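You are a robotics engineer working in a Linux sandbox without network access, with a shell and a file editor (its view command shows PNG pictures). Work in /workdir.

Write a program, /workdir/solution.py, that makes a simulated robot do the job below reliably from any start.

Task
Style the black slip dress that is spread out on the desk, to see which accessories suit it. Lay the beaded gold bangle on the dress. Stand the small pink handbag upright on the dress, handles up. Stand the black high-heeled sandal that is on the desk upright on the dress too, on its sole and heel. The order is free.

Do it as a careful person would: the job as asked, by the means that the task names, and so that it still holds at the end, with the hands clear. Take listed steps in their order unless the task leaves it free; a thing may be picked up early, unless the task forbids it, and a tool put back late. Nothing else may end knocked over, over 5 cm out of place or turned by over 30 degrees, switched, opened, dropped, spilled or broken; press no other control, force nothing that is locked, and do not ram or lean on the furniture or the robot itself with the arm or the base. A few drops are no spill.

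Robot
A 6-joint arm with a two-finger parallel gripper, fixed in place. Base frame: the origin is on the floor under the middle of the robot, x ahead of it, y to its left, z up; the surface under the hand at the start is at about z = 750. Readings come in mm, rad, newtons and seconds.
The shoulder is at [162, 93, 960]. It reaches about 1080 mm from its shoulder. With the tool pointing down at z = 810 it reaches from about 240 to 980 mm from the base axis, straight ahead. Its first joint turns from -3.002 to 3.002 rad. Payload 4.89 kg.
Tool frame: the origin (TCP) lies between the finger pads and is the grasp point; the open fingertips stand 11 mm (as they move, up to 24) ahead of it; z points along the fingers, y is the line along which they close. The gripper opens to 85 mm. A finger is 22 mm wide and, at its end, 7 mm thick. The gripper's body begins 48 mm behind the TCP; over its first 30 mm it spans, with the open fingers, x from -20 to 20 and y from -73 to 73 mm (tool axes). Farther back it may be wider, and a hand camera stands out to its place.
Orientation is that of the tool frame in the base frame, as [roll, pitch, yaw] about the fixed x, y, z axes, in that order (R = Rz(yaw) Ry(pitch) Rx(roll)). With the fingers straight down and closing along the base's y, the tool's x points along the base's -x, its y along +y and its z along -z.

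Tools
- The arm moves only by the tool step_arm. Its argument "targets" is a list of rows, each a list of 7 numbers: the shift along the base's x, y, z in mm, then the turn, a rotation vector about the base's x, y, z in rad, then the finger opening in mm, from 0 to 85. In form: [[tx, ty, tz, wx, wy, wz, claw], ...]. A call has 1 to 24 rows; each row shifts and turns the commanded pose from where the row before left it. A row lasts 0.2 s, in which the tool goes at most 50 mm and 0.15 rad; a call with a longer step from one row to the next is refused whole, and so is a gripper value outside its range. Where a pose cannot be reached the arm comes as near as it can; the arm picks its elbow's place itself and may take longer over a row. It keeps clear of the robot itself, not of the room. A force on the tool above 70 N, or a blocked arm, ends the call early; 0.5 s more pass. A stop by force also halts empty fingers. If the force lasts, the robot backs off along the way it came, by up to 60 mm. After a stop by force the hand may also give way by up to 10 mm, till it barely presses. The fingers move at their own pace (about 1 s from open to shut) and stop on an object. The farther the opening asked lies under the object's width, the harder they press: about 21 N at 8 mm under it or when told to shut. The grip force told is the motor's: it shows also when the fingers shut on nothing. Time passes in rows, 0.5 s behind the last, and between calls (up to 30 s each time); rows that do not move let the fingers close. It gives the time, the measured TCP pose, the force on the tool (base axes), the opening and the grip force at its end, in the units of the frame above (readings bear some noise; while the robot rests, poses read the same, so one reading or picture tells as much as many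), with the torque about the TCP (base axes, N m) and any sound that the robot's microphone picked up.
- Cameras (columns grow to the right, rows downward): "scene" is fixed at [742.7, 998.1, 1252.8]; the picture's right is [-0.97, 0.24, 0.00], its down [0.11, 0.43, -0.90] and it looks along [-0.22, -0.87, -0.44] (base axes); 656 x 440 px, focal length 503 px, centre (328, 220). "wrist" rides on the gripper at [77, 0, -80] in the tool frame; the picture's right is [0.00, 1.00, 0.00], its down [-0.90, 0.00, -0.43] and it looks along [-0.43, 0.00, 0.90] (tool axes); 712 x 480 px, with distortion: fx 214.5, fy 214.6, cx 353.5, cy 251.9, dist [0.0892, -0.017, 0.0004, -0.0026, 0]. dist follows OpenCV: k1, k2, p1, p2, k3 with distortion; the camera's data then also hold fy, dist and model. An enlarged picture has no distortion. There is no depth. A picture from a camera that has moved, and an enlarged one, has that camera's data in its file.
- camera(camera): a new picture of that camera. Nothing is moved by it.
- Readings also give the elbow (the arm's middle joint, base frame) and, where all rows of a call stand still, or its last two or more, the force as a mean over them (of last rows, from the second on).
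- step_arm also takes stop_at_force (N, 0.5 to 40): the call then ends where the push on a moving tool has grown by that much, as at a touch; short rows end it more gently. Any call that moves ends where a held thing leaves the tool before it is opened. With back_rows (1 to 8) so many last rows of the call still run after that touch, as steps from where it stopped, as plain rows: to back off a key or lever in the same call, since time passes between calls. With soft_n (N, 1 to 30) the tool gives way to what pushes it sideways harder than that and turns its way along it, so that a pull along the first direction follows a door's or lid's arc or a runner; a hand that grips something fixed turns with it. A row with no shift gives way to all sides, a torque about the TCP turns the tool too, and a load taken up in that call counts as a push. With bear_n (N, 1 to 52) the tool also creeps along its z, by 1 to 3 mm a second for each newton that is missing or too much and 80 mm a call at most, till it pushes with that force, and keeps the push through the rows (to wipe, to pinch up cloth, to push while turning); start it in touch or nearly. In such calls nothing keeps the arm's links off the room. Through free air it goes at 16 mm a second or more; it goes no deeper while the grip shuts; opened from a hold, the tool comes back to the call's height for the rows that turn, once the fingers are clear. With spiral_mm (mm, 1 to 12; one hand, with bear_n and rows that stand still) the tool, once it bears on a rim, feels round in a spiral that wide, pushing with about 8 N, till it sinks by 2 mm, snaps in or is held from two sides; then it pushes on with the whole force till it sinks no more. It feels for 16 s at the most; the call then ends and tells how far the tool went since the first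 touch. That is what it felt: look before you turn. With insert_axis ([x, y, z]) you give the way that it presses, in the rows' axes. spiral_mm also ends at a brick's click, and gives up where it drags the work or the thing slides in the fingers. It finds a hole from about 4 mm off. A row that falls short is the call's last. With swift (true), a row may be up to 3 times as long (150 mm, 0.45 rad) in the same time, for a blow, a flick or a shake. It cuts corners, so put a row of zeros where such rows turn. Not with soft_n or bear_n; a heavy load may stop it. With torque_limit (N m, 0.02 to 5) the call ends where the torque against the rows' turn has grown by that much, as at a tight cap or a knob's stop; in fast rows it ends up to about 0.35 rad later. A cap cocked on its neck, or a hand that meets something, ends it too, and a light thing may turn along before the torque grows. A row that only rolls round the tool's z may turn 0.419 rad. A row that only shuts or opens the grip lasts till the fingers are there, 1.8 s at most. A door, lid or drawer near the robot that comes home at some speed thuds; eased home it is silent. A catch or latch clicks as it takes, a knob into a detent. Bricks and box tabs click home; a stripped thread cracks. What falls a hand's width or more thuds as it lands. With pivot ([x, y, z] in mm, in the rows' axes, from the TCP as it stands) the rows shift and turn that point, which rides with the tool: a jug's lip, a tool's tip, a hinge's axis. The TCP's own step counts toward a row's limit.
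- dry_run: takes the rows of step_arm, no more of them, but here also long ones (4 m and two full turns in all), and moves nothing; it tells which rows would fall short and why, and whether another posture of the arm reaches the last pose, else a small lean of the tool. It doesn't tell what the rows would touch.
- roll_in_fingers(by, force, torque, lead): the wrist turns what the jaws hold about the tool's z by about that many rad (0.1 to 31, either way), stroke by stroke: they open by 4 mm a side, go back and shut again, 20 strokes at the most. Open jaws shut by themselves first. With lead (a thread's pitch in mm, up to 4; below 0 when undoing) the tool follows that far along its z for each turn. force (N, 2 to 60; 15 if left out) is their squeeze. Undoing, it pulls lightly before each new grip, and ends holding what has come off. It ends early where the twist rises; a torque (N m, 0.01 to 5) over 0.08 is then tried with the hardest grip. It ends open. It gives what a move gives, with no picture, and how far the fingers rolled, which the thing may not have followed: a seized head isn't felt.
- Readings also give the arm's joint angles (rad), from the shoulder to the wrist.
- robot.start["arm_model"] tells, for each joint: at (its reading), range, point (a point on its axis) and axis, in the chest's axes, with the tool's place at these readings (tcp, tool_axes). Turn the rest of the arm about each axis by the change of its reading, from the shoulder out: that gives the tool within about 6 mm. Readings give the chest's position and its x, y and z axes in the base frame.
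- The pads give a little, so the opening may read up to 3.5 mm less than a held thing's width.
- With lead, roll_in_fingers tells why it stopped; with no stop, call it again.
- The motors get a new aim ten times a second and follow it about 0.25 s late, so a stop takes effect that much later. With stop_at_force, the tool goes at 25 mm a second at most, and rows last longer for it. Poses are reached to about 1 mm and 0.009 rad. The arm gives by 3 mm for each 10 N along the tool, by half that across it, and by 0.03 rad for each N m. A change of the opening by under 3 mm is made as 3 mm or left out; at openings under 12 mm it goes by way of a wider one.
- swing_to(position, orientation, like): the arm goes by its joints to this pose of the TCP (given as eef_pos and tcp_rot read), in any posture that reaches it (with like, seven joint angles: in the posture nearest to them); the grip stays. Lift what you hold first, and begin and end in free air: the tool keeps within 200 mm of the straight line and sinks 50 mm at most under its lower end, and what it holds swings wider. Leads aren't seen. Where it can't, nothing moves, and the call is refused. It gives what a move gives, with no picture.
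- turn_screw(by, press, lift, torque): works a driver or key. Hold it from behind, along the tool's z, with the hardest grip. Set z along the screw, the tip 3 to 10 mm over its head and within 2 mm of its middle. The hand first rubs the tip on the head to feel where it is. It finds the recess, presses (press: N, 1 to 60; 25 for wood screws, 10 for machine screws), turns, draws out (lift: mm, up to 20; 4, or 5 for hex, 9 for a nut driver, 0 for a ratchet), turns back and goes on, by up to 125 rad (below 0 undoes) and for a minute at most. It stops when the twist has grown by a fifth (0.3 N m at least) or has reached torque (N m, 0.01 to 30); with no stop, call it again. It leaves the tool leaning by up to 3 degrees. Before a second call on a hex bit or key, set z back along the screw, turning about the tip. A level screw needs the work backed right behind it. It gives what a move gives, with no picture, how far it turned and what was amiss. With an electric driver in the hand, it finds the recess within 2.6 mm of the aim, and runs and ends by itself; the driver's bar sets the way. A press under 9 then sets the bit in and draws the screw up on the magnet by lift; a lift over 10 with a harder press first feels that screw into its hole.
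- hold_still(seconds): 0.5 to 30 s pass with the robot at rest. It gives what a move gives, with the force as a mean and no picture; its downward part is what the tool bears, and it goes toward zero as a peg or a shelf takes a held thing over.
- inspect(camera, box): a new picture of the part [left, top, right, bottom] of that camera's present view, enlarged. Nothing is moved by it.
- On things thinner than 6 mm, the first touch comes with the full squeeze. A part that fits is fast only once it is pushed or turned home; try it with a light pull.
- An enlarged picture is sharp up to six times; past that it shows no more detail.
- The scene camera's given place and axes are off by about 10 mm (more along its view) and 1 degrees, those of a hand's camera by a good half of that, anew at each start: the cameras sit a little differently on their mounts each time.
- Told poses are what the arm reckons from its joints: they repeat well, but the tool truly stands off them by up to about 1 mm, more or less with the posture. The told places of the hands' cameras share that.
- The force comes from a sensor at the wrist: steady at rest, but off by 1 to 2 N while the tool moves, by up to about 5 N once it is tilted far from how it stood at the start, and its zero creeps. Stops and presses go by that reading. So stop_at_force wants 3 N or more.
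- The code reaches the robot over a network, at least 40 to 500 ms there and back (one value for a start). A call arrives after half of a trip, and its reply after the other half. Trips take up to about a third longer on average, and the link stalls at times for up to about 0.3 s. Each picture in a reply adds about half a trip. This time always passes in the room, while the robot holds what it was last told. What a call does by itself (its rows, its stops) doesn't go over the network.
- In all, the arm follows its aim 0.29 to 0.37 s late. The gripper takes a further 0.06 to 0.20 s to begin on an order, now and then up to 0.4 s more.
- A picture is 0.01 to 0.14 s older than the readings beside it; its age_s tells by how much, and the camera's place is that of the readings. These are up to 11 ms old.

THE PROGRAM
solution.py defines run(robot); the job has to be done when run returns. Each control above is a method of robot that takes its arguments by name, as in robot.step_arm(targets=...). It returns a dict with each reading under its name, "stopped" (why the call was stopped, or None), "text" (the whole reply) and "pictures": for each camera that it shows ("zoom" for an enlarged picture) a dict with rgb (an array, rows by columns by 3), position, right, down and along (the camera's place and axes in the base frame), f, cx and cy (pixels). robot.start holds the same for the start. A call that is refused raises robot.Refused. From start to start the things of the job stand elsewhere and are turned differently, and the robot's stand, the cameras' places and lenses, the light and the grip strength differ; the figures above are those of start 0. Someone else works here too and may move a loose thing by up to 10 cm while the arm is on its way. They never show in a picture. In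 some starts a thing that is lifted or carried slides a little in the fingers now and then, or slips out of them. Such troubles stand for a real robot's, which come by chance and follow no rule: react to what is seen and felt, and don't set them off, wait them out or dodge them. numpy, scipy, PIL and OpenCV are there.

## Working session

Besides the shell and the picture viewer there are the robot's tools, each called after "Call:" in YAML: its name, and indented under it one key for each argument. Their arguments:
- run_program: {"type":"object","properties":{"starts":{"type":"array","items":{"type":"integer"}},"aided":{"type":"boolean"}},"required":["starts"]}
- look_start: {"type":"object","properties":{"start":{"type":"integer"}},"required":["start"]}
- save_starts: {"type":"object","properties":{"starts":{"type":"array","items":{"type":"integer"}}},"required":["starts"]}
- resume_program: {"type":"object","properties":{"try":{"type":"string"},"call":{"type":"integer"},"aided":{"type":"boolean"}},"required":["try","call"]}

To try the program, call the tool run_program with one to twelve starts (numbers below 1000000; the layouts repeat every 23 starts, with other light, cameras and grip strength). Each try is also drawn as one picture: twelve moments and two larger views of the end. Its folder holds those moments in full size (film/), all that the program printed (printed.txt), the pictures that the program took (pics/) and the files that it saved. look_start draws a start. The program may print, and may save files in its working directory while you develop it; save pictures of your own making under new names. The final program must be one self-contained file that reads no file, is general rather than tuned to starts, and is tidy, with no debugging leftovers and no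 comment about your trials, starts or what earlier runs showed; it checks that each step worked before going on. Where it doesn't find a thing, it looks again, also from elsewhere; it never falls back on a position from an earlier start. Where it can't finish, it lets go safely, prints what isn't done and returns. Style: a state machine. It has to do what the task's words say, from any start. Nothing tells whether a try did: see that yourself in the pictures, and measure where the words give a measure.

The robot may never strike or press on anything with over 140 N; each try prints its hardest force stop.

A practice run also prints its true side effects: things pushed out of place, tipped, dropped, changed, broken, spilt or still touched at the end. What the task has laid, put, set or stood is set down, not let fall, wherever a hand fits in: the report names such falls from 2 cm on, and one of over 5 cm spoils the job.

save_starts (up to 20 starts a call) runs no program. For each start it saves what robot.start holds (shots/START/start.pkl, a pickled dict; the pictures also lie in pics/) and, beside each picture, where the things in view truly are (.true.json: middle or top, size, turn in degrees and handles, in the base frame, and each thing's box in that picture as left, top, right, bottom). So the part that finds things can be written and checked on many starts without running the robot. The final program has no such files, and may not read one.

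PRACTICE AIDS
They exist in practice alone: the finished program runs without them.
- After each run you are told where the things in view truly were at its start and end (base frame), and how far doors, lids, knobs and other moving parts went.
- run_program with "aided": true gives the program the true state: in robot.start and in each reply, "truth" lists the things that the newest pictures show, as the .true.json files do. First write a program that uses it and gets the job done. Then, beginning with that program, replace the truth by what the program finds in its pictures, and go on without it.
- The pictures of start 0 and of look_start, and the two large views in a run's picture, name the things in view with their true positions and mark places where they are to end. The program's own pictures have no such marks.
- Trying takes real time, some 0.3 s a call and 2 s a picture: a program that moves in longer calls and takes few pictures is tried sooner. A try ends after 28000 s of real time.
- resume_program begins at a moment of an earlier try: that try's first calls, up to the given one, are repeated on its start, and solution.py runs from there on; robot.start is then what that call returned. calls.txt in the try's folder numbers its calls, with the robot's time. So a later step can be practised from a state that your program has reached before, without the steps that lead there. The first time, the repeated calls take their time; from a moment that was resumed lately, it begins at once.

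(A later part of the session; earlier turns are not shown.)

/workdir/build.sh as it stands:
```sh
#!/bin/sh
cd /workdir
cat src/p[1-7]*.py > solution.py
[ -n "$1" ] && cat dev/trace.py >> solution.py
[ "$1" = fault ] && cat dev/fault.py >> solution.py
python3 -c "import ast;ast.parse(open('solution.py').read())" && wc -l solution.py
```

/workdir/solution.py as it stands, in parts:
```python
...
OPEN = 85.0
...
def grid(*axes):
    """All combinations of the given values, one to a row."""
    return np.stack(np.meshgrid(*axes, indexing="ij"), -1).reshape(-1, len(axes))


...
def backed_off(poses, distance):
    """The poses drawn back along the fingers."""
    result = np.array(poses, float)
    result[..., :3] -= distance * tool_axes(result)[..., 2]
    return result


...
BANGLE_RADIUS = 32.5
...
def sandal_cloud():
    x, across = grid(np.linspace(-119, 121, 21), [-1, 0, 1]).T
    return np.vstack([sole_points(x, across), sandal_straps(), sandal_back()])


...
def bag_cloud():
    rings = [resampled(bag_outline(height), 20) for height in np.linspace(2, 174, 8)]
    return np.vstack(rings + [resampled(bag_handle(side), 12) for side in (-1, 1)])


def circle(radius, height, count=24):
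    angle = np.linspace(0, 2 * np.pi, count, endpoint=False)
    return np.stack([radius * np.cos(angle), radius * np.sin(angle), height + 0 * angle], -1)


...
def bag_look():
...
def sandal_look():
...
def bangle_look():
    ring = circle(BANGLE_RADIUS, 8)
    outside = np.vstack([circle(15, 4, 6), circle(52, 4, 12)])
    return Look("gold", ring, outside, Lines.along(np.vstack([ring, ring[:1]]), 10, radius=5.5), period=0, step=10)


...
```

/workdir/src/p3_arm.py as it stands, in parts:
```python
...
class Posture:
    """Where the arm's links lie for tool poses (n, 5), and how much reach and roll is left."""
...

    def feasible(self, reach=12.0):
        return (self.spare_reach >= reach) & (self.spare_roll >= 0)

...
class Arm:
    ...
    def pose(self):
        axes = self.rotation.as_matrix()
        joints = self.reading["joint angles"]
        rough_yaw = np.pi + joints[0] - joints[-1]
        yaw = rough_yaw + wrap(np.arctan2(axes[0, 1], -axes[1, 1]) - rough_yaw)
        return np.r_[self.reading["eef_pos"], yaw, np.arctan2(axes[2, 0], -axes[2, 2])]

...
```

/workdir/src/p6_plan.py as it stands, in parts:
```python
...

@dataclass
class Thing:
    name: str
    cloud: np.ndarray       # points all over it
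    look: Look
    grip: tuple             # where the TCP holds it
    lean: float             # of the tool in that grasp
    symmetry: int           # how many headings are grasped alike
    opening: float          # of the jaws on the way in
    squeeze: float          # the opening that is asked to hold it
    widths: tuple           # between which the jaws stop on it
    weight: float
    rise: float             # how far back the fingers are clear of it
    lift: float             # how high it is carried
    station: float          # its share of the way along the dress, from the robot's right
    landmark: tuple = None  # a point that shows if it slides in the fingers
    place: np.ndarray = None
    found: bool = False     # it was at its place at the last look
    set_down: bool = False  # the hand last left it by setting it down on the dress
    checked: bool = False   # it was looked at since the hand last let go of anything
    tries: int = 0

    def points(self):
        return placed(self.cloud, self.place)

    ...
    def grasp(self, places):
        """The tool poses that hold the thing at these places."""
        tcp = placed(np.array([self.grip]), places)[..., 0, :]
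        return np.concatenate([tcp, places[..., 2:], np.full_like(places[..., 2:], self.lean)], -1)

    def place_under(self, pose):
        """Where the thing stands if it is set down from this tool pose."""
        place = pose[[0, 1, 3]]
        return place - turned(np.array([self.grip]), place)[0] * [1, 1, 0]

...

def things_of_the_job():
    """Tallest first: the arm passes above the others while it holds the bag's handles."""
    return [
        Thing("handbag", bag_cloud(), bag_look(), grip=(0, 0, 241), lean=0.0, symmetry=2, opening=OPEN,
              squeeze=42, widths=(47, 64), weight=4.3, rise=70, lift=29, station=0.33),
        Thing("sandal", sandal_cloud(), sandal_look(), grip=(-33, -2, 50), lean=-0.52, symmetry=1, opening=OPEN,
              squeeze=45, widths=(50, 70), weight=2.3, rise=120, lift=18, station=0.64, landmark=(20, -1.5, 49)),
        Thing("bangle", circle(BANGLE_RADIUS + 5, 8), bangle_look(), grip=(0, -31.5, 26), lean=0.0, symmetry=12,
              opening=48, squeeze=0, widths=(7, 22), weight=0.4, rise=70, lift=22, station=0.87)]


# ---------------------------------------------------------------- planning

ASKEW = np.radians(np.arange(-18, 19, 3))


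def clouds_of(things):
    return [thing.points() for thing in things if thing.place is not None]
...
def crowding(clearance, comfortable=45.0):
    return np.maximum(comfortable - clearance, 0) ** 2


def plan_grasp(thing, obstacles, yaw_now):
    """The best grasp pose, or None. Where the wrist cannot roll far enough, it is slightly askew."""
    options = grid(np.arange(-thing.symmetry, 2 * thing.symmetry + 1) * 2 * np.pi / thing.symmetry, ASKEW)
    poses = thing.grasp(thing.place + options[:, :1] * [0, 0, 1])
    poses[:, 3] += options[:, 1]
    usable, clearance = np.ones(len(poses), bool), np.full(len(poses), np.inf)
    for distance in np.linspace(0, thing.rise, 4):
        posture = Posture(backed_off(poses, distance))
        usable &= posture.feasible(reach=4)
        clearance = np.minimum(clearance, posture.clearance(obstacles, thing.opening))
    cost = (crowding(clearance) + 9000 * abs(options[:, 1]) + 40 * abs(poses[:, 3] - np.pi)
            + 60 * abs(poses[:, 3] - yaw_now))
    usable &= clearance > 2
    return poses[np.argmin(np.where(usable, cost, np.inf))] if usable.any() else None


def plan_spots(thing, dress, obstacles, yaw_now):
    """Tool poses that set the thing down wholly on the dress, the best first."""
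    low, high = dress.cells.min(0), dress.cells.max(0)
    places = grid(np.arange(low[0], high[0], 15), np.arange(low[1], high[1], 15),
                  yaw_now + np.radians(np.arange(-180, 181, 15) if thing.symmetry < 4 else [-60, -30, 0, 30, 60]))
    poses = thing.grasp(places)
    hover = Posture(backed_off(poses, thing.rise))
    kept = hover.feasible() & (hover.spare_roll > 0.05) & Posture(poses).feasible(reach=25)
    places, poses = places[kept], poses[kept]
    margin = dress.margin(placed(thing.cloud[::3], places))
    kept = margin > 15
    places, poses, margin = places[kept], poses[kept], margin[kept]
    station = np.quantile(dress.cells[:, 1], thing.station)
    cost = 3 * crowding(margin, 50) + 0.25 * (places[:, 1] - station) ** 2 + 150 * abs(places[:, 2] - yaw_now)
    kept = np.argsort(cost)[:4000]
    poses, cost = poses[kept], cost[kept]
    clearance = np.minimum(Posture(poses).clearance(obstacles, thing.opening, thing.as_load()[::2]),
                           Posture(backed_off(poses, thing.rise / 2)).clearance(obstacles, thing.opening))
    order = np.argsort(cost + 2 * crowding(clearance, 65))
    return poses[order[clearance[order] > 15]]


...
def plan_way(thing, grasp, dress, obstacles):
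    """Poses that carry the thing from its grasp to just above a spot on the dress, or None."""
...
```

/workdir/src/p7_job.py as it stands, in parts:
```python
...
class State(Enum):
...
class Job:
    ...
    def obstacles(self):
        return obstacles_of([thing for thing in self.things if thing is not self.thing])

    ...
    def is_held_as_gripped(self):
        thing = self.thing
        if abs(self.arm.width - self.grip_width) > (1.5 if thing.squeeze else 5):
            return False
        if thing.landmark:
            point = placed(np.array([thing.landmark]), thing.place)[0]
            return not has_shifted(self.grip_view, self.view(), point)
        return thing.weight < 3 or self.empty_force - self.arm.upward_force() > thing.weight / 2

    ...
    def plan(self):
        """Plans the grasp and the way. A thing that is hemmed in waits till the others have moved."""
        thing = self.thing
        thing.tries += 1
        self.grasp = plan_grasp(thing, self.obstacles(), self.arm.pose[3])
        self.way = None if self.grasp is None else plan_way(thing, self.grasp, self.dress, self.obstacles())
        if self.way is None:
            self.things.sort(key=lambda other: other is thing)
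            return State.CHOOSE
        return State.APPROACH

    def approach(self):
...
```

Call:
run_program:
  starts: [138,140,141,142,143,144,145,146,148,149]
  aided: true

```text
start 138: the program ran to its end; ended at 220 s after 127 calls; force stops 0; side effects: none; picture: runs/014_start138/film.png
truly, at the start (base frame, mm): beaded bangle middle [551.0, 491.0, 755.0], turned 16.0 degrees; slip dress middle [905.0, -1.0, 752.0], its own corners (two of the hem, then the upper outer ends) [[675.0, -373.0, 751.0], [1134.0, -374.0, 751.0], [1013.0, 549.0, 751.0], [798.0, 549.0, 751.0]], the middle of its top edge [905.0, 349.0, 751.0], 100% lying open; small handbag middle [438.0, -218.0, 876.0], turned -180.0 degrees; black evening sandal middle [559.0, 152.0, 833.0], turned 175.0 degrees
truly, at the end (base frame, mm): beaded bangle middle [810.0, 257.0, 759.0], turned 9.0 degrees; slip dress middle [904.0, -1.0, 752.0], its own corners (two of the hem, then the upper outer ends) [[675.0, -371.0, 751.0], [1134.0, -374.0, 751.0], [1013.0, 549.0, 751.0], [798.0, 549.0, 751.0]], the middle of its top edge [905.0, 349.0, 751.0], 100% lying open; small handbag middle [800.0, -156.0, 878.0], turned 180.0 degrees; black evening sandal middle [914.0, 77.0, 836.0], turned 176.0 degrees
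truly, parts that move: jewellery box lid turns from 0 (shut) to 105 (open) degrees: -0 at the start, -0 to -0 on the way, -0 at the end; notebook cover turns from 178 (shut) to 0 (open) degrees: 0 at the start, 0 to 0 on the way, 0 at the end
105s carry sandal > SET_DOWN w 61.6 
Done: the handbag, the sandal and the bangle are on the dress.

start 140: the program ran to its end; ended at 212 s after 121 calls; force stops 0; side effects: none; picture: runs/014_start140/film.png
truly, at the start (base frame, mm): beaded bangle middle [555.0, 237.0, 755.0], turned -100.0 degrees; slip dress middle [955.0, -1.0, 752.0], its own corners (two of the hem, then the upper outer ends) [[725.0, -373.0, 751.0], [1184.0, -374.0, 751.0], [1063.0, 549.0, 751.0], [848.0, 549.0, 751.0]], the middle of its top edge [955.0, 349.0, 751.0], 100% lying open; small handbag middle [612.0, -346.0, 876.0], turned -161.0 degrees; black evening sandal middle [595.0, 87.0, 833.0], turned -80.0 degrees
truly, at the end (base frame, mm): beaded bangle middle [856.0, 266.0, 759.0], turned -104.0 degrees; slip dress middle [955.0, -1.0, 752.0], its own corners (two of the hem, then the upper outer ends) [[725.0, -373.0, 751.0], [1184.0, -374.0, 751.0], [1063.0, 549.0, 751.0], [848.0, 549.0, 751.0]], the middle of its top edge [955.0, 349.0, 751.0], 100% lying open; small handbag middle [882.0, -140.0, 878.0], turned -162.0 degrees; black evening sandal middle [913.0, 92.0, 836.0], turned -72.0 degrees
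98s lift sandal > SET_DOWN w 58.4 
Done: the handbag, the sandal and the bangle are on the dress.

start 141: the program ran to its end; ended at 274 s after 157 calls; force stops 0; side effects: none; picture: runs/014_start141/film.png
truly, at the start (base frame, mm): beaded bangle middle [571.0, 423.0, 755.0], turned -52.0 degrees; slip dress middle [905.0, -1.0, 752.0], its own corners (two of the hem, then the upper outer ends) [[675.0, -373.0, 751.0], [1134.0, -374.0, 751.0], [1013.0, 549.0, 751.0], [798.0, 549.0, 751.0]], the middle of its top edge [905.0, 349.0, 751.0], 100% lying open; small handbag middle [538.0, -199.0, 876.0], turned -100.0 degrees; black evening sandal middle [577.0, 23.0, 833.0], turned -157.0 degrees
truly, at the end (base frame, mm): beaded bangle middle [939.0, 252.0, 759.0], turned 1.0 degrees; slip dress middle [905.0, -1.0, 752.0], its own corners (two of the hem, then the upper outer ends) [[675.0, -373.0, 751.0], [1134.0, -374.0, 751.0], [1013.0, 549.0, 751.0], [798.0, 549.0, 751.0]], the middle of its top edge [905.0, 349.0, 751.0], 100% lying open; small handbag middle [872.0, -159.0, 878.0], turned -102.0 degrees; black evening sandal middle [885.0, 69.0, 836.0], turned -171.0 degrees
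truly, parts that move: jewellery box lid turns from 0 (shut) to 105 (open) degrees: -0 at the start, -0 to -0 on the way, -0 at the end; notebook cover turns from 178 (shut) to 0 (open) degrees: 0 at the start, 0 to 0 on the way, 0 at the end
97s lift sandal > SET_DOWN w 58.3 
126s lift sandal > SET_DOWN w 58.7 
153s lift sandal > SET_DOWN w 58.0 
Done: the handbag, the sandal and the bangle are on the dress.

start 142: the program ran to its end; ended at 293 s after 180 calls; force stops 0; side effects: none; picture: runs/014_start142/film.png
truly, at the start (base frame, mm): beaded bangle middle [549.0, 402.0, 755.0], turned -46.0 degrees; slip dress middle [855.0, -51.0, 752.0], its own corners (two of the hem, then the upper outer ends) [[625.0, -423.0, 751.0], [1084.0, -424.0, 751.0], [963.0, 499.0, 751.0], [748.0, 499.0, 751.0]], the middle of its top edge [855.0, 299.0, 751.0], 100% lying open; small handbag middle [500.0, -509.0, 876.0], turned 127.0 degrees; black evening sandal middle [472.0, -52.0, 833.0], turned -141.0 degrees
truly, at the end (base frame, mm): beaded bangle middle [871.0, 207.0, 759.0], turned -52.0 degrees; slip dress middle [856.0, -51.0, 752.0], its own corners (two of the hem, then the upper outer ends) [[625.0, -423.0, 751.0], [1086.0, -421.0, 751.0], [963.0, 497.0, 751.0], [748.0, 495.0, 751.0]], the middle of its top edge [854.0, 296.0, 751.0], 100% lying open; small handbag middle [869.0, -199.0, 878.0], turned 128.0 degrees; black evening sandal middle [779.0, 28.0, 836.0], turned -152.0 degrees
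truly, parts that move: lint roller drum turns from 0 (shut) to 360 (open) degrees: 0 at the start, 0 to 0 on the way, 0 at the end; jewellery box lid turns from 0 (shut) to 105 (open) degrees: -0 at the start, -0 to -0 on the way, -0 at the end; notebook cover turns from 178 (shut) to 0 (open) degrees: 0 at the start, 0 to 0 on the way, 0 at the end
37s carry handbag > SET_DOWN w 42.8 
126s lift sandal > SET_DOWN w 58.0 
153s lift sandal > SET_DOWN w 57.6 
183s carry sandal > SET_DOWN w 56.8 
Done: the handbag, the sandal and the bangle are on the dress.

start 143: the program ran to its end; ended at 198 s after 107 calls; force stops 0; side effects: none; picture: runs/014_start143/film.png
truly, at the start (base frame, mm): beaded bangle middle [556.0, 506.0, 755.0], turned -113.0 degrees; slip dress middle [955.0, 49.0, 752.0], its own corners (two of the hem, then the upper outer ends) [[725.0, -323.0, 751.0], [1184.0, -324.0, 751.0], [1063.0, 599.0, 751.0], [848.0, 599.0, 751.0]], the middle of its top edge [955.0, 399.0, 751.0], 100% lying open; small handbag middle [674.0, -374.0, 876.0], turned -1.0 degrees; black evening sandal middle [556.0, -117.0, 833.0], turned 127.0 degrees
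truly, at the end (base frame, mm): beaded bangle middle [860.0, 307.0, 759.0], turned -116.0 degrees; slip dress middle [955.0, 49.0, 752.0], its own corners (two of the hem, then the upper outer ends) [[725.0, -323.0, 751.0], [1184.0, -324.0, 751.0], [1063.0, 599.0, 751.0], [848.0, 599.0, 751.0]], the middle of its top edge [955.0, 399.0, 751.0], 100% lying open; small handbag middle [852.0, -95.0, 878.0], turned -3.0 degrees; black evening sandal middle [572.0, -77.0, 833.0], turned 139.0 degrees
truly, parts that move: lint roller drum turns from 0 (shut) to 360 (open) degrees: 0 at the start, 0 to 0 on the way, 0 at the end; jewellery box lid turns from 0 (shut) to 105 (open) degrees: -0 at the start, -0 to -0 on the way, -0 at the end; notebook cover turns from 178 (shut) to 0 (open) degrees: 0 at the start, 0 to 0 on the way, 0 at the end
113s carry sandal > SET_DOWN w 51.3 stopped in row 9: the force on the tool 
124s plan sandal > CHOOSE w 85.1 
183s plan sandal > CHOOSE w 85.1 
184s plan sandal > CHOOSE w 85.1 
186s plan sandal > CHOOSE w 85.1 
187s plan sandal > CHOOSE w 85.1 
189s plan sandal > CHOOSE w 85.1 
190s plan sandal > CHOOSE w 85.1 
192s plan sandal > CHOOSE w 85.1 
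193s plan sandal > CHOOSE w 85.1 
Not done: the sandal is not on the dress.

start 144: the program ran to its end; ended at 336 s after 191 calls; force stops 0; side effects: none; picture: runs/014_start144/film.png
truly, at the start (base frame, mm): beaded bangle middle [601.0, 287.0, 755.0], turned 96.0 degrees; slip dress middle [905.0, -51.0, 752.0], its own corners (two of the hem, then the upper outer ends) [[675.0, -423.0, 751.0], [1134.0, -424.0, 751.0], [1013.0, 499.0, 751.0], [798.0, 499.0, 751.0]], the middle of its top edge [905.0, 299.0, 751.0], 100% lying open; small handbag middle [548.0, -447.0, 876.0], turned -133.0 degrees; black evening sandal middle [494.0, -27.0, 833.0], turned -151.0 degrees
truly, at the end (base frame, mm): beaded bangle middle [944.0, 205.0, 759.0], turned 126.0 degrees; slip dress middle [905.0, -52.0, 752.0], its own corners (two of the hem, then the upper outer ends) [[675.0, -423.0, 751.0], [1134.0, -424.0, 751.0], [1013.0, 499.0, 751.0], [797.0, 498.0, 751.0]], the middle of its top edge [904.0, 299.0, 751.0], 100% lying open; small handbag middle [862.0, -201.0, 878.0], turned -134.0 degrees; black evening sandal middle [890.0, 29.0, 836.0], turned -151.0 degrees
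truly, parts that move: jewellery box lid turns from 0 (shut) to 105 (open) degrees: -0 at the start, -0 to -0 on the way, -0 at the end
103s carry sandal > SET_DOWN w 45.6 stopped in row 8: the force on the tool 
132s carry sandal > SET_DOWN w 59.7 
163s carry sandal > SET_DOWN w 46.0 stopped in row 8: the force on the tool 
189s lift sandal > SET_DOWN w 61.9 
237s carry sandal > SET_DOWN w 60.4 
Done: the handbag, the sandal and the bangle are on the dress.

start 145: the program ran to its end; ended at 308 s after 171 calls; force stops 0; side effects: none; picture: runs/014_start145/film.png
truly, at the start (base frame, mm): beaded bangle middle [485.0, 317.0, 755.0], turned -93.0 degrees; slip dress middle [955.0, -1.0, 752.0], its own corners (two of the hem, then the upper outer ends) [[725.0, -373.0, 751.0], [1184.0, -374.0, 751.0], [1063.0, 549.0, 751.0], [848.0, 549.0, 751.0]], the middle of its top edge [955.0, 349.0, 751.0], 100% lying open; small handbag middle [560.0, -445.0, 876.0], turned -98.0 degrees; black evening sandal middle [624.0, 49.0, 833.0], turned 160.0 degrees
truly, at the end (base frame, mm): beaded bangle middle [840.0, 257.0, 759.0], turned -113.0 degrees; slip dress middle [952.0, -1.0, 752.0], its own corners (two of the hem, then the upper outer ends) [[716.0, -373.0, 751.0], [1184.0, -374.0, 751.0], [1063.0, 549.0, 751.0], [847.0, 547.0, 751.0]], the middle of its top edge [954.0, 348.0, 751.0], 100% lying open; small handbag middle [885.0, -144.0, 878.0], turned -97.0 degrees; black evening sandal middle [951.0, 76.0, 836.0], turned -167.0 degrees
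truly, parts that move: lint roller drum turns from 0 (shut) to 360 (open) degrees: 0 at the start, 0 to 0 on the way, 0 at the end
36s lift handbag > SET_DOWN w 42.4 stopped in row 8: the held thing left th
124s lift sandal > SET_DOWN w 58.0 
154s lift sandal > SET_DOWN w 58.0 
196s carry sandal > SET_DOWN w 56.8 
Done: the handbag, the sandal and the bangle are on the dress.

start 146: the program ran to its end; ended at 248 s after 138 calls; force stops 0; side effects: none; picture: runs/014_start146/film.png
truly, at the start (base frame, mm): beaded bangle middle [570.0, 400.0, 755.0], turned 118.0 degrees; slip dress middle [955.0, 49.0, 752.0], its own corners (two of the hem, then the upper outer ends) [[725.0, -323.0, 751.0], [1184.0, -324.0, 751.0], [1063.0, 599.0, 751.0], [848.0, 599.0, 751.0]], the middle of its top edge [955.0, 399.0, 751.0], 100% lying open; small handbag middle [613.0, -237.0, 876.0], turned -109.0 degrees; black evening sandal middle [540.0, 61.0, 833.0], turned -45.0 degrees
truly, at the end (base frame, mm): beaded bangle middle [851.0, 317.0, 759.0], turned 112.0 degrees; slip dress middle [955.0, 49.0, 752.0], its own corners (two of the hem, then the upper outer ends) [[725.0, -323.0, 751.0], [1184.0, -324.0, 751.0], [1063.0, 599.0, 751.0], [848.0, 599.0, 751.0]], the middle of its top edge [955.0, 399.0, 751.0], 100% lying open; small handbag middle [891.0, -93.0, 878.0], turned -110.0 degrees; black evening sandal middle [863.0, 140.0, 836.0], turned -34.0 degrees
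truly, parts that move: jewellery box lid turns from 0 (shut) to 105 (open) degrees: -0 at the start, -0 to -0 on the way, -0 at the end
98s lift sandal > SET_DOWN w 58.4 
130s carry sandal > SET_DOWN w 56.7 stopped in row 8: the force on the tool 
Done: the handbag, the sandal and the bangle are on the dress.

start 148: the program ran to its end; ended at 215 s after 115 calls; force stops 0; side effects: none; picture: runs/014_start148/film.png
truly, at the start (base frame, mm): beaded bangle middle [544.0, 502.0, 755.0], turned 13.0 degrees; slip dress middle [905.0, 49.0, 752.0], its own corners (two of the hem, then the upper outer ends) [[675.0, -323.0, 751.0], [1134.0, -324.0, 751.0], [1013.0, 599.0, 751.0], [798.0, 599.0, 751.0]], the middle of its top edge [905.0, 399.0, 751.0], 100% lying open; small handbag middle [563.0, -173.0, 876.0], turned -45.0 degrees; black evening sandal middle [586.0, 73.0, 833.0], turned -19.0 degrees
truly, at the end (base frame, mm): beaded bangle middle [888.0, 301.0, 759.0], turned 14.0 degrees; slip dress middle [904.0, 47.0, 752.0], its own corners (two of the hem, then the upper outer ends) [[673.0, -328.0, 751.0], [1134.0, -324.0, 751.0], [1013.0, 598.0, 751.0], [797.0, 596.0, 751.0]], the middle of its top edge [904.0, 398.0, 751.0], 100% lying open; small handbag middle [819.0, -106.0, 878.0], turned -44.0 degrees; black evening sandal middle [797.0, 133.0, 836.0], turned -10.0 degrees
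truly, parts that move: jewellery box lid turns from 0 (shut) to 105 (open) degrees: -0 at the start, -0 to -0 on the way, -0 at the end; notebook cover turns from 178 (shut) to 0 (open) degrees: 0 at the start, 0 to 0 on the way, 0 at the end
95s lift sandal > SET_DOWN w 58.3 
Done: the handbag, the sandal and the bangle are on the dress.

start 149: the program ran to its end; ended at 255 s after 127 calls; force stops 0; side effects: none; picture: runs/014_start149/film.png
truly, at the start (base frame, mm): beaded bangle middle [477.0, 232.0, 755.0], turned -27.0 degrees; slip dress middle [905.0, -1.0, 752.0], its own corners (two of the hem, then the upper outer ends) [[675.0, -373.0, 751.0], [1134.0, -374.0, 751.0], [1013.0, 549.0, 751.0], [798.0, 549.0, 751.0]], the middle of its top edge [905.0, 349.0, 751.0], 100% lying open; small handbag middle [505.0, -278.0, 876.0], turned -131.0 degrees; black evening sandal middle [536.0, 28.0, 833.0], turned 60.0 degrees
truly, at the end (base frame, mm): beaded bangle middle [885.0, 261.0, 759.0], turned -30.0 degrees; slip dress middle [905.0, -1.0, 752.0], its own corners (two of the hem, then the upper outer ends) [[675.0, -373.0, 751.0], [1134.0, -374.0, 751.0], [1013.0, 549.0, 751.0], [798.0, 549.0, 751.0]], the middle of its top edge [905.0, 349.0, 751.0], 100% lying open; small handbag middle [890.0, -150.0, 878.0], turned -132.0 degrees; black evening sandal middle [828.0, 94.0, 836.0], turned 38.0 degrees
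120s lift sandal > SET_DOWN w 59.2 
Done: the handbag, the sandal and the bangle are on the dress.
```

```bash
cd /workdir; grep -A12 "descend sandal" runs/014_start143/out.txt | head -11 | cut -c1-200 ; echo; grep  "sandal" runs/014_start144/out.txt | egrep "^ *[0-9.]+ (descend|grip|lift|carry|sight)" | cut -c1-190 | head -32
```

```text
 104.0 descend sandal   > GRIP     p [ 529.3 -137.7  799.5] y 24 F [2.6, -2.2, -1.3] w 84.7 gf 0.0 #14 est [ 555.6 -117.2] 36 true [556.0, -117.0, 833.0] 37 tilt 0 foot 750.0  
 107.3 grip sandal      > LIFT     p [ 529.5 -137.5  799.8] y 24 F [3.2, -2.1, -0.8] w 61.6 gf 39.5 #15 est [ 558.8 -122.3] 24 true [556.0, -117.0, 833.0] 37 tilt 0 foot 750.0  
 109.4 lift sandal      > CARRY    p [ 530.2 -137.9  817. ] y 24 F [2.7, -2.2, -3.5] w 61.6 gf 39.5 #16 est [ 558.8 -122.3] 24 true [557.0, -117.0, 850.0] 37 tilt 0 foot 766.0  
 112.7 carry sandal     > SET_DOWN p [ 554.8 -104.9  822.2] y 36 F [3.5, -7.6, 3.7] w 51.3 gf 15.8 #16 est [ 558.8 -122.3] 24 stopped in row 9: the force on the tool changed by as much as was asked; t
 113.7 set_down sandal  > RELEASE  p [ 555.3 -104.6  823.6] y 36 F [3.8, -2.8, 1.1] w 42.0 gf 1.9 #16 est [580.6 -83.4] 36 stopped in row 1: the force on the tool changed by as much as was asked; the 
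 118.3 release sandal   > SIGHT    p [602.2 -69.2 926.6] y 36 F [2.8, -2.2, -1.8] w 85.1 gf 0.0 #16 est [580.6 -83.4] 36  
 123.9 sight sandal     > PLAN     p [ 480.6  -82.8 1150. ] y 180 F [-0.8, 1.1, 0.6] w 85.1 gf 0.1 #17 est [573.1 -71.2] 49 true [572.0, -77.0, 833.0] 49 tilt 0 foot 750.0 margin 0  
 123.9 plan sandal      > CHOOSE   p [ 480.6  -82.8 1150. ] y 180 F [-0.8, 1.1, 0.6] w 85.1 gf 0.1 #17 est [573.1 -71.2] 49  
 123.9 choose sandal    > SIGHT    p [ 480.6  -82.8 1150. ] y 180 F [-0.8, 1.1, 0.6] w 85.1 gf 0.1 #17 est [558.1 508.8] 0  
 128.9 sight bangle     > PLAN     p [ 480.6  508.  1149.4] y 180 F [-1.2, 0.1, 0.9] w 85.1 gf 0.1 #18 est [553.1 509.4] 0 true [556.0, 506.0, 755.0] -203 tilt 0 foot 748.0 margin 0  
 128.9 plan bangle      > APPROACH p [ 480.6  508.  1149.4] y 180 F [-1.2, 0.1, 0.9] w 85.1 gf 0.1 #18 est [553.1 509.4] 0  

  82.6 sight sandal     > PLAN     p [ 480.3  -26.9 1149.5] y 180 F [-0.2, -0.2, -0.6] w 84.7 gf 0.0 #11 est [493.8 -28.1] 118 true [494.0, -27.0, 833.0] -241 tilt 0 foot 750.0 margin 0  
  95.2 descend sandal   > GRIP     p [508.9 -57.  799. ] y 103 F [0.2, -1.4, -0.9] w 84.7 gf 0.1 #14 est [490.  -28.1] 118 true [494.0, -27.0, 833.0] -241 tilt 0 foot 750.0  
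  98.1 grip sandal      > LIFT     p [508.3 -57.7 799.2] y 103 F [-0.2, -0.9, 0.4] w 62.3 gf 36.7 #15 est [498.7 -26.1] 103 true [492.0, -28.0, 833.0] -242 tilt 0 foot 750.0  
 100.1 lift sandal      > CARRY    p [507.8 -56.3 818.2] y 104 F [-0.6, -1.3, -3.4] w 62.3 gf 37.1 #16 est [498.7 -26.1] 103 true [491.0, -26.0, 852.0] -242 tilt 0 foot 769.0  
 103.0 carry sandal     > SET_DOWN p [541.3 -39.8 821.8] y 103 F [-0.9, 0.4, 5.6] w 45.6 gf 5.7 #16 est [498.7 -26.1] 103 stopped in row 8: the force on the tool changed by as much as was as
 111.9 sight sandal     > PLAN     p [ 480.3   -7.8 1150.2] y 180 F [-0.5, 0.5, -0.6] w 84.7 gf 0.1 #17 est [514.8 -20.4] 121 true [515.0, -19.0, 833.0] -239 tilt 0 foot 750.0 margin 0  
 124.2 descend sandal   > GRIP     p [533.4 -48.2 798.8] y 105 F [0.0, -0.5, -0.7] w 84.7 gf 0.2 #20 est [513.9 -21.3] 120 true [515.0, -19.0, 833.0] -239 tilt 0 foot 750.0  
 127.1 grip sandal      > LIFT     p [533.3 -48.2 799.1] y 105 F [-0.3, -0.8, 0.2] w 63.1 gf 37.2 #21 est [522.7 -16.9] 105 true [515.0, -19.0, 833.0] -239 tilt 0 foot 750.0  
 129.0 lift sandal      > CARRY    p [532.6 -49.  817.5] y 105 F [-0.1, -1.0, -3.3] w 62.3 gf 36.9 #22 est [522.7 -16.9] 105 true [515.0, -19.0, 852.0] -240 tilt 0 foot 767.0  
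 131.6 carry sandal     > SET_DOWN p [567.1 -33.7 818.2] y 105 F [-0.1, -1.8, -3.4] w 59.7 gf 36.7 #22 est [522.7 -16.9] 105  
 143.2 sight sandal     > PLAN     p [ 480.1   -1.7 1150.8] y 180 F [-0.1, -0.1, -0.9] w 85.1 gf 0.1 #23 est [553.3  -0.7] 117 true [553.0, 0.0, 833.0] -242 tilt 0 foot 750.0 margin 0  
 155.8 descend sandal   > GRIP     p [568.5 -30.3 798.6] y 105 F [0.1, -1.3, 0.2] w 85.1 gf 0.1 #26 est [550.5  -2.6] 117 true [553.0, 0.0, 833.0] -242 tilt 0 foot 750.0  
 158.8 grip sandal      > LIFT     p [568.6 -30.1 799. ] y 105 F [-0.2, -0.9, 1.0] w 61.2 gf 36.4 #27 est [557.9   1.2] 105 true [553.0, -1.0, 833.0] -242 tilt 0 foot 750.0  
 160.8 lift sandal      > CARRY    p [567.4 -30.9 818.1] y 106 F [-0.9, -1.5, -2.9] w 61.2 gf 36.8 #28 est [557.9   1.2] 105 true [551.0, -1.0, 852.0] -242 tilt 0 foot 768.0  
 163.1 carry sandal     > SET_DOWN p [593.2 -18.3 822.4] y 105 F [0.9, 0.7, 8.5] w 46.0 gf 9.6 #28 est [557.9   1.2] 105 stopped in row 8: the force on the tool changed by as much as was ask
 171.8 sight sandal     > PLAN     p [ 481.1   14.3 1150.4] y 180 F [-1.9, -0.4, -0.9] w 84.7 gf 0.1 #29 est [569.4   5.5] 122 true [569.0, 7.0, 833.0] -237 tilt 0 foot 750.0 margin 0  
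 184.3 descend sandal   > GRIP     p [587.9 -21.3 798.6] y 105 F [-0.3, -1.0, -0.5] w 84.7 gf 0.0 #32 est [568.4   6.4] 122 true [569.0, 7.0, 833.0] -237 tilt 0 foot 750.0  
 187.2 grip sandal      > LIFT     p [588.  -21.3 799. ] y 105 F [0.2, -0.7, 0.6] w 63.8 gf 36.8 #33 est [577.8  10.1] 105 true [569.0, 7.0, 833.0] -237 tilt 0 foot 750.0  
 189.1 lift sandal      > SET_DOWN p [588.1 -20.  817.6] y 105 F [0.2, -0.6, -3.0] w 61.9 gf 36.7 #33 est [577.8  10.1] 105  
 200.4 sight sandal     > PLAN     p [ 480.1   11.1 1149.9] y 180 F [-1.1, 0.7, -0.6] w 85.1 gf 0.0 #34 est [571.8  10.1] 121 true [572.0, 11.0, 833.0] -239 tilt 0 foot 750.0 margin 0  
 212.9 descend sandal   > GRIP     p [588.3 -16.7 799.4] y 105 F [-0.1, -0.8, -1.1] w 85.1 gf 0.1 #37 est [570.9  10.1] 120 true [572.0, 11.0, 833.0] -239 tilt 0 foot 750.0  
 215.8 grip sandal      > LIFT     p [589.  -17.5 799.6] y 105 F [0.0, -0.8, 0.1] w 63.1 gf 36.4 #38 est [578.7  13.9] 105 true [571.0, 11.0, 833.0] -239 tilt 0 foot 750.0  
 217.7 lift sandal      > CARRY    p [588.6 -16.5 817.1] y 105 F [-0.4, -0.9, -3.5] w 62.3 gf 37.0 #39 est [578.7  13.9] 105 true [570.0, 12.0, 851.0] -240 tilt 1 foot 766.0  
 220.6 carry sandal     > CARRY    p [629.    1.1 818.5] y 105 F [0.0, -1.1, -3.5] w 62.3 gf 37.1 #40 est [578.7  13.9] 105 true [611.0, 29.0, 852.0] -240 tilt 1 foot 767.0  
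 223.3 carry sandal     > CARRY    p [666.6  19.9 817.4] y 105 F [-0.6, -0.4, -3.2] w 62.3 gf 36.9 #41 est [578.7  13.9] 105 true [648.0, 48.0, 851.0] -239 tilt 1 foot 766.0  
 226.0 carry sandal     > CARRY    p [706.1  39.4 818.1] y 105 F [-0.6, 0.0, -3.5] w 62.3 gf 37.1 #42 est [578.7  13.9] 105 true [688.0, 68.0, 852.0] -239 tilt 2 foot 766.0  
 228.8 carry sandal     > CARRY    p [745.8  59.  818. ] y 106 F [-1.3, -1.6, -3.7] w 62.3 gf 37.4 #43 est [578.7  13.9] 105 true [727.0, 87.0, 851.0] -239 tilt 2 foot 766.0  
 231.5 carry sandal     > CARRY    p [784.5  41.8 818.6] y 106 F [-0.4, -0.6, -2.5] w 62.3 gf 36.7 #44 est [578.7  13.9] 105 true [766.0, 69.0, 852.0] -239 tilt 2 foot 765.0  
 234.2 carry sandal     > CARRY    p [823.3  25.2 817.4] y 106 F [0.3, -0.7, -2.6] w 62.3 gf 36.1 #45 est [578.7  13.9] 105 true [805.0, 52.0, 851.0] -239 tilt 2 foot 764.0  
 236.9 carry sandal     > SET_DOWN p [862.   10.1 818. ] y 106 F [-0.5, -0.3, -2.9] w 60.4 gf 36.9 #45 est [578.7  13.9] 105  
 248.1 sight sandal     > PLAN     p [ 741.5   41.1 1150. ] y 180 F [-1.5, 0.1, -1.4] w 85.1 gf 0.0 #46 est [847.5  40.6] 120 true [848.0, 42.0, 836.0] -240 tilt 0 foot 752.0 margin 74  
 260.5 descend sandal   > GRIP     p [864.5  11.1 800.6] y 120 F [-0.3, -0.8, -1.1] w 85.1 gf 0.1 #49 est [846.5  39.6] 120 true [848.0, 42.0, 836.0] -240 tilt 0 foot 752.0  
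```

```bash
cd /workdir; python3 - <<'EOF'
p='src/p6_plan.py'; s=open(p).read()
def rep(a,b):
    global s
    assert s.count(a)==1,(s.count(a),a)
    s=s.replace(a,b)
rep('''@dataclass
class Thing:''','''@dataclass
class Hold:
    """One way for the hand to stand while it holds a thing."""
    turn: float = 0.0       # the tool's yaw less the thing's heading
    lean: float = 0.0
    landmark: tuple = None  # a point of the thing that shows if it slides in the fingers


@dataclass
class Thing:''')
rep('''    lean: float             # of the tool in that grasp
''','''    holds: list             # the best first
''')
rep('''    landmark: tuple = None  # a point that shows if it slides in the fingers
    place''','''    hold: Hold = None       # the chosen one
    place''')
rep('''        return np.concatenate([tcp, places[..., 2:], np.full_like(places[..., 2:], self.lean)], -1)''',
'''        yaw = places[..., 2:] + self.hold.turn
        return np.concatenate([tcp, yaw, np.full_like(yaw, self.hold.lean)], -1)''')
rep('''        place = pose[[0, 1, 3]]
''','''        place = pose[[0, 1, 3]] - [0, 0, self.hold.turn]
''')
a=s.index("def things_of_the_job"); b=s.index("# ---------------------------------------------------------------- planning")
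s=s[:a]+'''def things_of_the_job():
    """Tallest first: the arm passes above the others while it holds the bag's handles.

    The sandal is taken by its arch, with the hand leaning away from the ankle ring. Its second
    hold has the hand turned round, for the headings to which the wrist cannot roll.
    """
    sandal_holds = [Hold(0.0, -0.52, (20, -1.5, 49)), Hold(np.pi, 0.52, (-105, -2.5, 80))]
    return [
        Thing("handbag", bag_cloud(), bag_look(), grip=(0, 0, 241), holds=[Hold()], symmetry=2,
              opening=OPEN, squeeze=42, widths=(47, 64), weight=4.3, rise=70, lift=29, station=0.33),
        Thing("sandal", sandal_cloud(), sandal_look(), grip=(-33, -2, 50), holds=sandal_holds, symmetry=1,
              opening=OPEN, squeeze=45, widths=(50, 70), weight=2.3, rise=120, lift=18, station=0.64),
        Thing("bangle", circle(BANGLE_RADIUS + 5, 8), bangle_look(), grip=(0, -31.5, 26), holds=[Hold()], symmetry=12,
              opening=48, squeeze=0, widths=(7, 22), weight=0.4, rise=70, lift=22, station=0.87)]


'''+s[b:]
rep('''ASKEW = np.radians(np.arange(-18, 19, 3))


''','')
a=s.index("def plan_grasp"); b=s.index("def plan_spots")
s=s[:a]+'''def plan_grasp(thing, obstacles, yaw_now, spare=0.0):
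    """The best grasp pose, or None. With spare = 1 it leaves room to be corrected later."""
    headings = thing.place[2] + np.arange(-2 * thing.symmetry, 2 * thing.symmetry + 1) * 2 * np.pi / thing.symmetry
    poses = thing.grasp(grid(thing.place[:1], thing.place[1:2], headings))
    usable, clearance = np.ones(len(poses), bool), np.full(len(poses), np.inf)
    for distance in np.linspace(0, thing.rise, 4):
        posture = Posture(backed_off(poses, distance))
        usable &= posture.feasible(reach=2 + 4 * spare, roll=0.12 * spare)
        clearance = np.minimum(clearance, posture.clearance(obstacles, thing.opening))
    usable &= clearance > 1 + 3 * spare
    cost = crowding(clearance) + 40 * abs(poses[:, 3] - np.pi) + 60 * abs(poses[:, 3] - yaw_now)
    return poses[np.argmin(np.where(usable, cost, np.inf))] if usable.any() else None


'''+s[b:]
rep('''    places = grid(np.arange(low[0], high[0], 15), np.arange(low[1], high[1], 15),
                  yaw_now + np.radians(np.arange(-180, 181, 15) if thing.symmetry < 4 else [-60, -30, 0, 30, 60]))
''','''    turns = np.radians(np.arange(-180, 181, 15) if thing.symmetry < 4 else [-60, -30, 0, 30, 60])
    places = grid(np.arange(low[0], high[0], 15), np.arange(low[1], high[1], 15), yaw_now - thing.hold.turn + turns)
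''')
rep('''    hover = Posture(backed_off(poses, thing.rise))
    kept = hover.feasible() & (hover.spare_roll > 0.05) & Posture(poses).feasible(reach=25)
''','''    kept = Posture(backed_off(poses, thing.rise)).feasible(reach=12, roll=0.12) & Posture(poses).feasible(reach=25)
''')
rep("150 * abs(places[:, 2] - yaw_now)","150 * abs(poses[:, 3] - yaw_now)")
open(p,'w').write(s)

p='src/p3_arm.py'; s=open(p).read()
rep('''    def feasible(self, reach=12.0):
        return (self.spare_reach >= reach) & (self.spare_roll >= 0)''','''    def feasible(self, reach, roll=0.0):
        return (self.spare_reach >= reach) & (self.spare_roll >= roll)''')
open(p,'w').write(s)

p='src/p7_job.py'; s=open(p).read()
rep('''        self.grasp = plan_grasp(thing, self.obstacles(), self.arm.pose[3])
        self.way = None if self.grasp is None else plan_way(thing, self.grasp, self.dress, self.obstacles())
        if self.way is None:
            self.things.sort(key=lambda other: other is thing)
            return State.CHOOSE
        return State.APPROACH
''','''        for hold in thing.holds:
            thing.hold = hold
            self.grasp = plan_grasp(thing, self.obstacles(), self.arm.pose[3], spare=1)
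            self.way = None if self.grasp is None else plan_way(thing, self.grasp, self.dress, self.obstacles())
            if self.way:
                return State.APPROACH
        self.things.sort(key=lambda other: other is thing)
        return State.CHOOSE
''')
s=s.replace("thing.landmark","thing.hold.landmark")
open(p,'w').write(s)
p='dev/plantest.py'; s=open(p).read()
rep('''        g=plan_grasp(t,ob,np.pi); w=None if g is None else plan_way(t,g,D,ob)
''','''        for t.hold in t.holds:
            g=plan_grasp(t,ob,np.pi,1); w=None if g is None else plan_way(t,g,D,ob)
            if w: break
        if w and t.hold.turn: print('r',end='',flush=True)
''')
open(p,'w').write(s)
EOF
time python3 dev/plantest.py 0 400
./build.sh dev; cat >> solution.py <<'EOF'


_things = things_of_the_job
def things_of_the_job():
    T = _things(); T[1].holds.reverse(); return T
EOF
```

```text
rrrrrrrrrrrrrrrrrrrrrrrrrrrrr400 fail 1 reordered 0 margins [37. 46. 51.]
176 ['sandal', 'handbag'] ['handbag way', 'sandal grasp', 'handbag way'] [-10, 10] [('handbag', [432.05, -104.83, -1.58]), ('sandal', [558.83, -104.58, 1.17]), ('bangle', [524.82, 147.12, 0.21])] 34
1124 solution.py
real	3m14.118s
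user	6m11.617s
sys	0m6.733s
```

Call:
run_program:
  starts: [161,162,164,166,168,170,171,172]
  aided: true

```text
start 161: the program ran to its end; ended at 253 s after 128 calls; force stops 0; side effects: none; picture: runs/015_start161/film.png
truly, at the start (base frame, mm): beaded bangle middle [551.0, 491.0, 755.0], turned 16.0 degrees; slip dress middle [905.0, -1.0, 752.0], its own corners (two of the hem, then the upper outer ends) [[675.0, -373.0, 751.0], [1134.0, -374.0, 751.0], [1013.0, 549.0, 751.0], [798.0, 549.0, 751.0]], the middle of its top edge [905.0, 349.0, 751.0], 100% lying open; small handbag middle [438.0, -218.0, 876.0], turned -180.0 degrees; black evening sandal middle [559.0, 152.0, 833.0], turned 175.0 degrees
truly, at the end (base frame, mm): beaded bangle middle [914.0, 260.0, 759.0], turned 40.0 degrees; slip dress middle [905.0, -1.0, 752.0], its own corners (two of the hem, then the upper outer ends) [[675.0, -373.0, 751.0], [1134.0, -374.0, 751.0], [1013.0, 549.0, 751.0], [797.0, 548.0, 751.0]], the middle of its top edge [906.0, 349.0, 751.0], 100% lying open; small handbag middle [871.0, -151.0, 878.0], turned 180.0 degrees; black evening sandal middle [795.0, 75.0, 836.0], turned 162.0 degrees
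truly, parts that move: jewellery box lid turns from 0 (shut) to 105 (open) degrees: -0 at the start, -0 to -0 on the way, -0 at the end; notebook cover turns from 178 (shut) to 0 (open) degrees: 0 at the start, 0 to 0 on the way, 0 at the end
138s carry sandal > SET_DOWN w 57.1 
Done: the handbag, the sandal and the bangle are on the dress.

start 162: the program ran to its end; ended at 262 s after 119 calls; force stops 0; side effects: none; picture: runs/015_start162/film.png
truly, at the start (base frame, mm): beaded bangle middle [582.0, 98.0, 755.0], turned 87.0 degrees; slip dress middle [905.0, 49.0, 752.0], its own corners (two of the hem, then the upper outer ends) [[675.0, -323.0, 751.0], [1134.0, -324.0, 751.0], [1013.0, 599.0, 751.0], [798.0, 599.0, 751.0]], the middle of its top edge [905.0, 399.0, 751.0], 100% lying open; small handbag middle [531.0, -85.0, 876.0], turned 129.0 degrees; black evening sandal middle [441.0, 191.0, 833.0], turned -1.0 degrees
truly, at the end (base frame, mm): beaded bangle middle [890.0, 316.0, 759.0], turned 81.0 degrees; slip dress middle [905.0, 50.0, 752.0], its own corners (two of the hem, then the upper outer ends) [[675.0, -323.0, 751.0], [1134.0, -323.0, 751.0], [1013.0, 599.0, 751.0], [798.0, 599.0, 751.0]], the middle of its top edge [905.0, 399.0, 751.0], 100% lying open; small handbag middle [878.0, -106.0, 878.0], turned 131.0 degrees; black evening sandal middle [830.0, 129.0, 836.0], turned 0.0 degrees
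truly, parts that move: jewellery box lid turns from 0 (shut) to 105 (open) degrees: -0 at the start, -0 to -0 on the way, -0 at the end
Done: the handbag, the sandal and the bangle are on the dress.

start 164: the program ran to its end; ended at 252 s after 139 calls; force stops 0; side effects: none; picture: runs/015_start164/film.png
truly, at the start (base frame, mm): beaded bangle middle [571.0, 423.0, 755.0], turned -52.0 degrees; slip dress middle [905.0, -1.0, 752.0], its own corners (two of the hem, then the upper outer ends) [[675.0, -373.0, 751.0], [1134.0, -374.0, 751.0], [1013.0, 549.0, 751.0], [798.0, 549.0, 751.0]], the middle of its top edge [905.0, 349.0, 751.0], 100% lying open; small handbag middle [538.0, -199.0, 876.0], turned -100.0 degrees; black evening sandal middle [577.0, 23.0, 833.0], turned -157.0 degrees
truly, at the end (base frame, mm): beaded bangle middle [880.0, 251.0, 759.0], turned -68.0 degrees; slip dress middle [903.0, -1.0, 752.0], its own corners (two of the hem, then the upper outer ends) [[668.0, -373.0, 751.0], [1134.0, -374.0, 751.0], [1013.0, 549.0, 751.0], [798.0, 549.0, 751.0]], the middle of its top edge [905.0, 349.0, 751.0], 100% lying open; small handbag middle [875.0, -155.0, 878.0], turned -99.0 degrees; black evening sandal middle [835.0, 70.0, 836.0], turned -155.0 degrees
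truly, parts that move: jewellery box lid turns from 0 (shut) to 105 (open) degrees: -0 at the start, -0 to -0 on the way, -0 at the end; notebook cover turns from 178 (shut) to 0 (open) degrees: 0 at the start, 0 to 0 on the way, 0 at the end
121s carry sandal > SET_DOWN w 56.8 
149s descend sandal > RELEASE w 85.3 
Done: the handbag, the sandal and the bangle are on the dress.

start 166: the program ran to its end; ended at 197 s after 118 calls; force stops 0; side effects: none; picture: runs/015_start166/film.png
truly, at the start (base frame, mm): beaded bangle middle [556.0, 506.0, 755.0], turned -113.0 degrees; slip dress middle [955.0, 49.0, 752.0], its own corners (two of the hem, then the upper outer ends) [[725.0, -323.0, 751.0], [1184.0, -324.0, 751.0], [1063.0, 599.0, 751.0], [848.0, 599.0, 751.0]], the middle of its top edge [955.0, 399.0, 751.0], 100% lying open; small handbag middle [674.0, -374.0, 876.0], turned -1.0 degrees; black evening sandal middle [556.0, -117.0, 833.0], turned 127.0 degrees
truly, at the end (base frame, mm): beaded bangle middle [910.0, 321.0, 759.0], turned -52.0 degrees; slip dress middle [955.0, 48.0, 752.0], its own corners (two of the hem, then the upper outer ends) [[725.0, -323.0, 751.0], [1184.0, -324.0, 751.0], [1063.0, 599.0, 751.0], [847.0, 597.0, 751.0]], the middle of its top edge [955.0, 398.0, 751.0], 100% lying open; small handbag middle [844.0, -97.0, 878.0], turned -1.0 degrees; black evening sandal middle [891.0, 141.0, 836.0], turned -142.0 degrees
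truly, parts that move: lint roller drum turns from 0 (shut) to 360 (open) degrees: 0 at the start, 0 to 0 on the way, 0 at the end; jewellery box lid turns from 0 (shut) to 105 (open) degrees: -0 at the start, -0 to -0 on the way, -0 at the end; notebook cover turns from 178 (shut) to 0 (open) degrees: 0 at the start, 0 to 0 on the way, 0 at the end
Done: the handbag, the sandal and the bangle are on the dress.

start 168: the program ran to its end; ended at 207 s after 108 calls; force stops 0; side effects: none; picture: runs/015_start168/film.png
truly, at the start (base frame, mm): beaded bangle middle [485.0, 317.0, 755.0], turned -93.0 degrees; slip dress middle [955.0, -1.0, 752.0], its own corners (two of the hem, then the upper outer ends) [[725.0, -373.0, 751.0], [1184.0, -374.0, 751.0], [1063.0, 549.0, 751.0], [848.0, 549.0, 751.0]], the middle of its top edge [955.0, 349.0, 751.0], 100% lying open; small handbag middle [560.0, -445.0, 876.0], turned -98.0 degrees; black evening sandal middle [624.0, 49.0, 833.0], turned 160.0 degrees
truly, at the end (base frame, mm): beaded bangle middle [875.0, 286.0, 759.0], turned -95.0 degrees; slip dress middle [954.0, -1.0, 752.0], its own corners (two of the hem, then the upper outer ends) [[719.0, -374.0, 751.0], [1184.0, -374.0, 751.0], [1063.0, 549.0, 751.0], [847.0, 547.0, 751.0]], the middle of its top edge [955.0, 349.0, 751.0], 100% lying open; small handbag middle [883.0, -157.0, 878.0], turned -98.0 degrees; black evening sandal middle [862.0, 74.0, 836.0], turned 161.0 degrees
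truly, parts that move: lint roller drum turns from 0 (shut) to 360 (open) degrees: 0 at the start, 0 to 0 on the way, 0 at the end; jewellery box lid turns from 0 (shut) to 105 (open) degrees: -0 at the start, -0 to -0 on the way, -0 at the end
Done: the handbag, the sandal and the bangle are on the dress.

start 170: the program ran to its end; ended at 254 s after 148 calls; force stops 0; side effects: none; picture: runs/015_start170/film.png
truly, at the start (base frame, mm): beaded bangle middle [464.0, 314.0, 755.0], turned 119.0 degrees; slip dress middle [855.0, -51.0, 752.0], its own corners (two of the hem, then the upper outer ends) [[625.0, -423.0, 751.0], [1084.0, -424.0, 751.0], [963.0, 499.0, 751.0], [748.0, 499.0, 751.0]], the middle of its top edge [855.0, 299.0, 751.0], 100% lying open; small handbag middle [433.0, -321.0, 876.0], turned 151.0 degrees; black evening sandal middle [491.0, -54.0, 833.0], turned 92.0 degrees
truly, at the end (base frame, mm): beaded bangle middle [925.0, 207.0, 759.0], turned 113.0 degrees; slip dress middle [855.0, -51.0, 752.0], its own corners (two of the hem, then the upper outer ends) [[626.0, -423.0, 751.0], [1084.0, -424.0, 751.0], [963.0, 499.0, 751.0], [748.0, 498.0, 751.0]], the middle of its top edge [855.0, 299.0, 751.0], 100% lying open; small handbag middle [790.0, -199.0, 878.0], turned 151.0 degrees; black evening sandal middle [766.0, 25.0, 836.0], turned 150.0 degrees
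truly, parts that move: jewellery box lid turns from 0 (shut) to 105 (open) degrees: -0 at the start, -0 to -0 on the way, -0 at the end
114s carry sandal > SET_DOWN w 56.9 
147s carry sandal > SET_DOWN w 56.9 
Done: the handbag, the sandal and the bangle are on the dress.

start 171: the program ran to its end; ended at 200 s after 112 calls; force stops 0; side effects: none; picture: runs/015_start171/film.png
truly, at the start (base frame, mm): beaded bangle middle [544.0, 502.0, 755.0], turned 14.0 degrees; slip dress middle [905.0, 49.0, 752.0], its own corners (two of the hem, then the upper outer ends) [[675.0, -323.0, 751.0], [1134.0, -324.0, 751.0], [1013.0, 599.0, 751.0], [798.0, 599.0, 751.0]], the middle of its top edge [905.0, 399.0, 751.0], 100% lying open; small handbag middle [563.0, -173.0, 876.0], turned -45.0 degrees; black evening sandal middle [586.0, 73.0, 833.0], turned -19.0 degrees
truly, at the end (base frame, mm): beaded bangle middle [829.0, 341.0, 759.0], turned 13.0 degrees; slip dress middle [904.0, 48.0, 752.0], its own corners (two of the hem, then the upper outer ends) [[675.0, -323.0, 751.0], [1134.0, -324.0, 751.0], [1013.0, 598.0, 751.0], [797.0, 596.0, 751.0]], the middle of its top edge [904.0, 398.0, 751.0], 100% lying open; small handbag middle [832.0, -98.0, 878.0], turned -45.0 degrees; black evening sandal middle [815.0, 133.0, 836.0], turned -19.0 degrees
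truly, parts that move: jewellery box lid turns from 0 (shut) to 105 (open) degrees: -0 at the start, -0 to -0 on the way, -0 at the end; notebook cover turns from 178 (shut) to 0 (open) degrees: 0 at the start, 0 to 0 on the way, 0 at the end
90s descend sandal > RELEASE w 84.7 
Done: the handbag, the sandal and the bangle are on the dress.

start 172: the program ran to its end; ended at 299 s after 174 calls; force stops 0; side effects: none; picture: runs/015_start172/film.png
truly, at the start (base frame, mm): beaded bangle middle [477.0, 232.0, 755.0], turned -27.0 degrees; slip dress middle [905.0, -1.0, 752.0], its own corners (two of the hem, then the upper outer ends) [[675.0, -373.0, 751.0], [1134.0, -374.0, 751.0], [1013.0, 549.0, 751.0], [798.0, 549.0, 751.0]], the middle of its top edge [905.0, 349.0, 751.0], 100% lying open; small handbag middle [505.0, -278.0, 876.0], turned -131.0 degrees; black evening sandal middle [536.0, 28.0, 833.0], turned 60.0 degrees
truly, at the end (base frame, mm): beaded bangle middle [815.0, 256.0, 759.0], turned -30.0 degrees; slip dress middle [905.0, -2.0, 752.0], its own corners (two of the hem, then the upper outer ends) [[675.0, -373.0, 751.0], [1134.0, -374.0, 751.0], [1013.0, 548.0, 751.0], [797.0, 546.0, 751.0]], the middle of its top edge [904.0, 348.0, 751.0], 100% lying open; small handbag middle [849.0, -150.0, 878.0], turned -133.0 degrees; black evening sandal middle [907.0, 72.0, 836.0], turned 174.0 degrees
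truly, parts that move: jewellery box lid turns from 0 (shut) to 105 (open) degrees: -0 at the start, -0 to -0 on the way, -0 at the end
94s descend sandal > RELEASE w 85.1 
129s carry sandal > SET_DOWN w 57.2 
164s carry sandal > SET_DOWN w 57.2 
198s carry sandal > SET_DOWN w 57.2 
Done: the handbag, the sandal and the bangle are on the dress.
```

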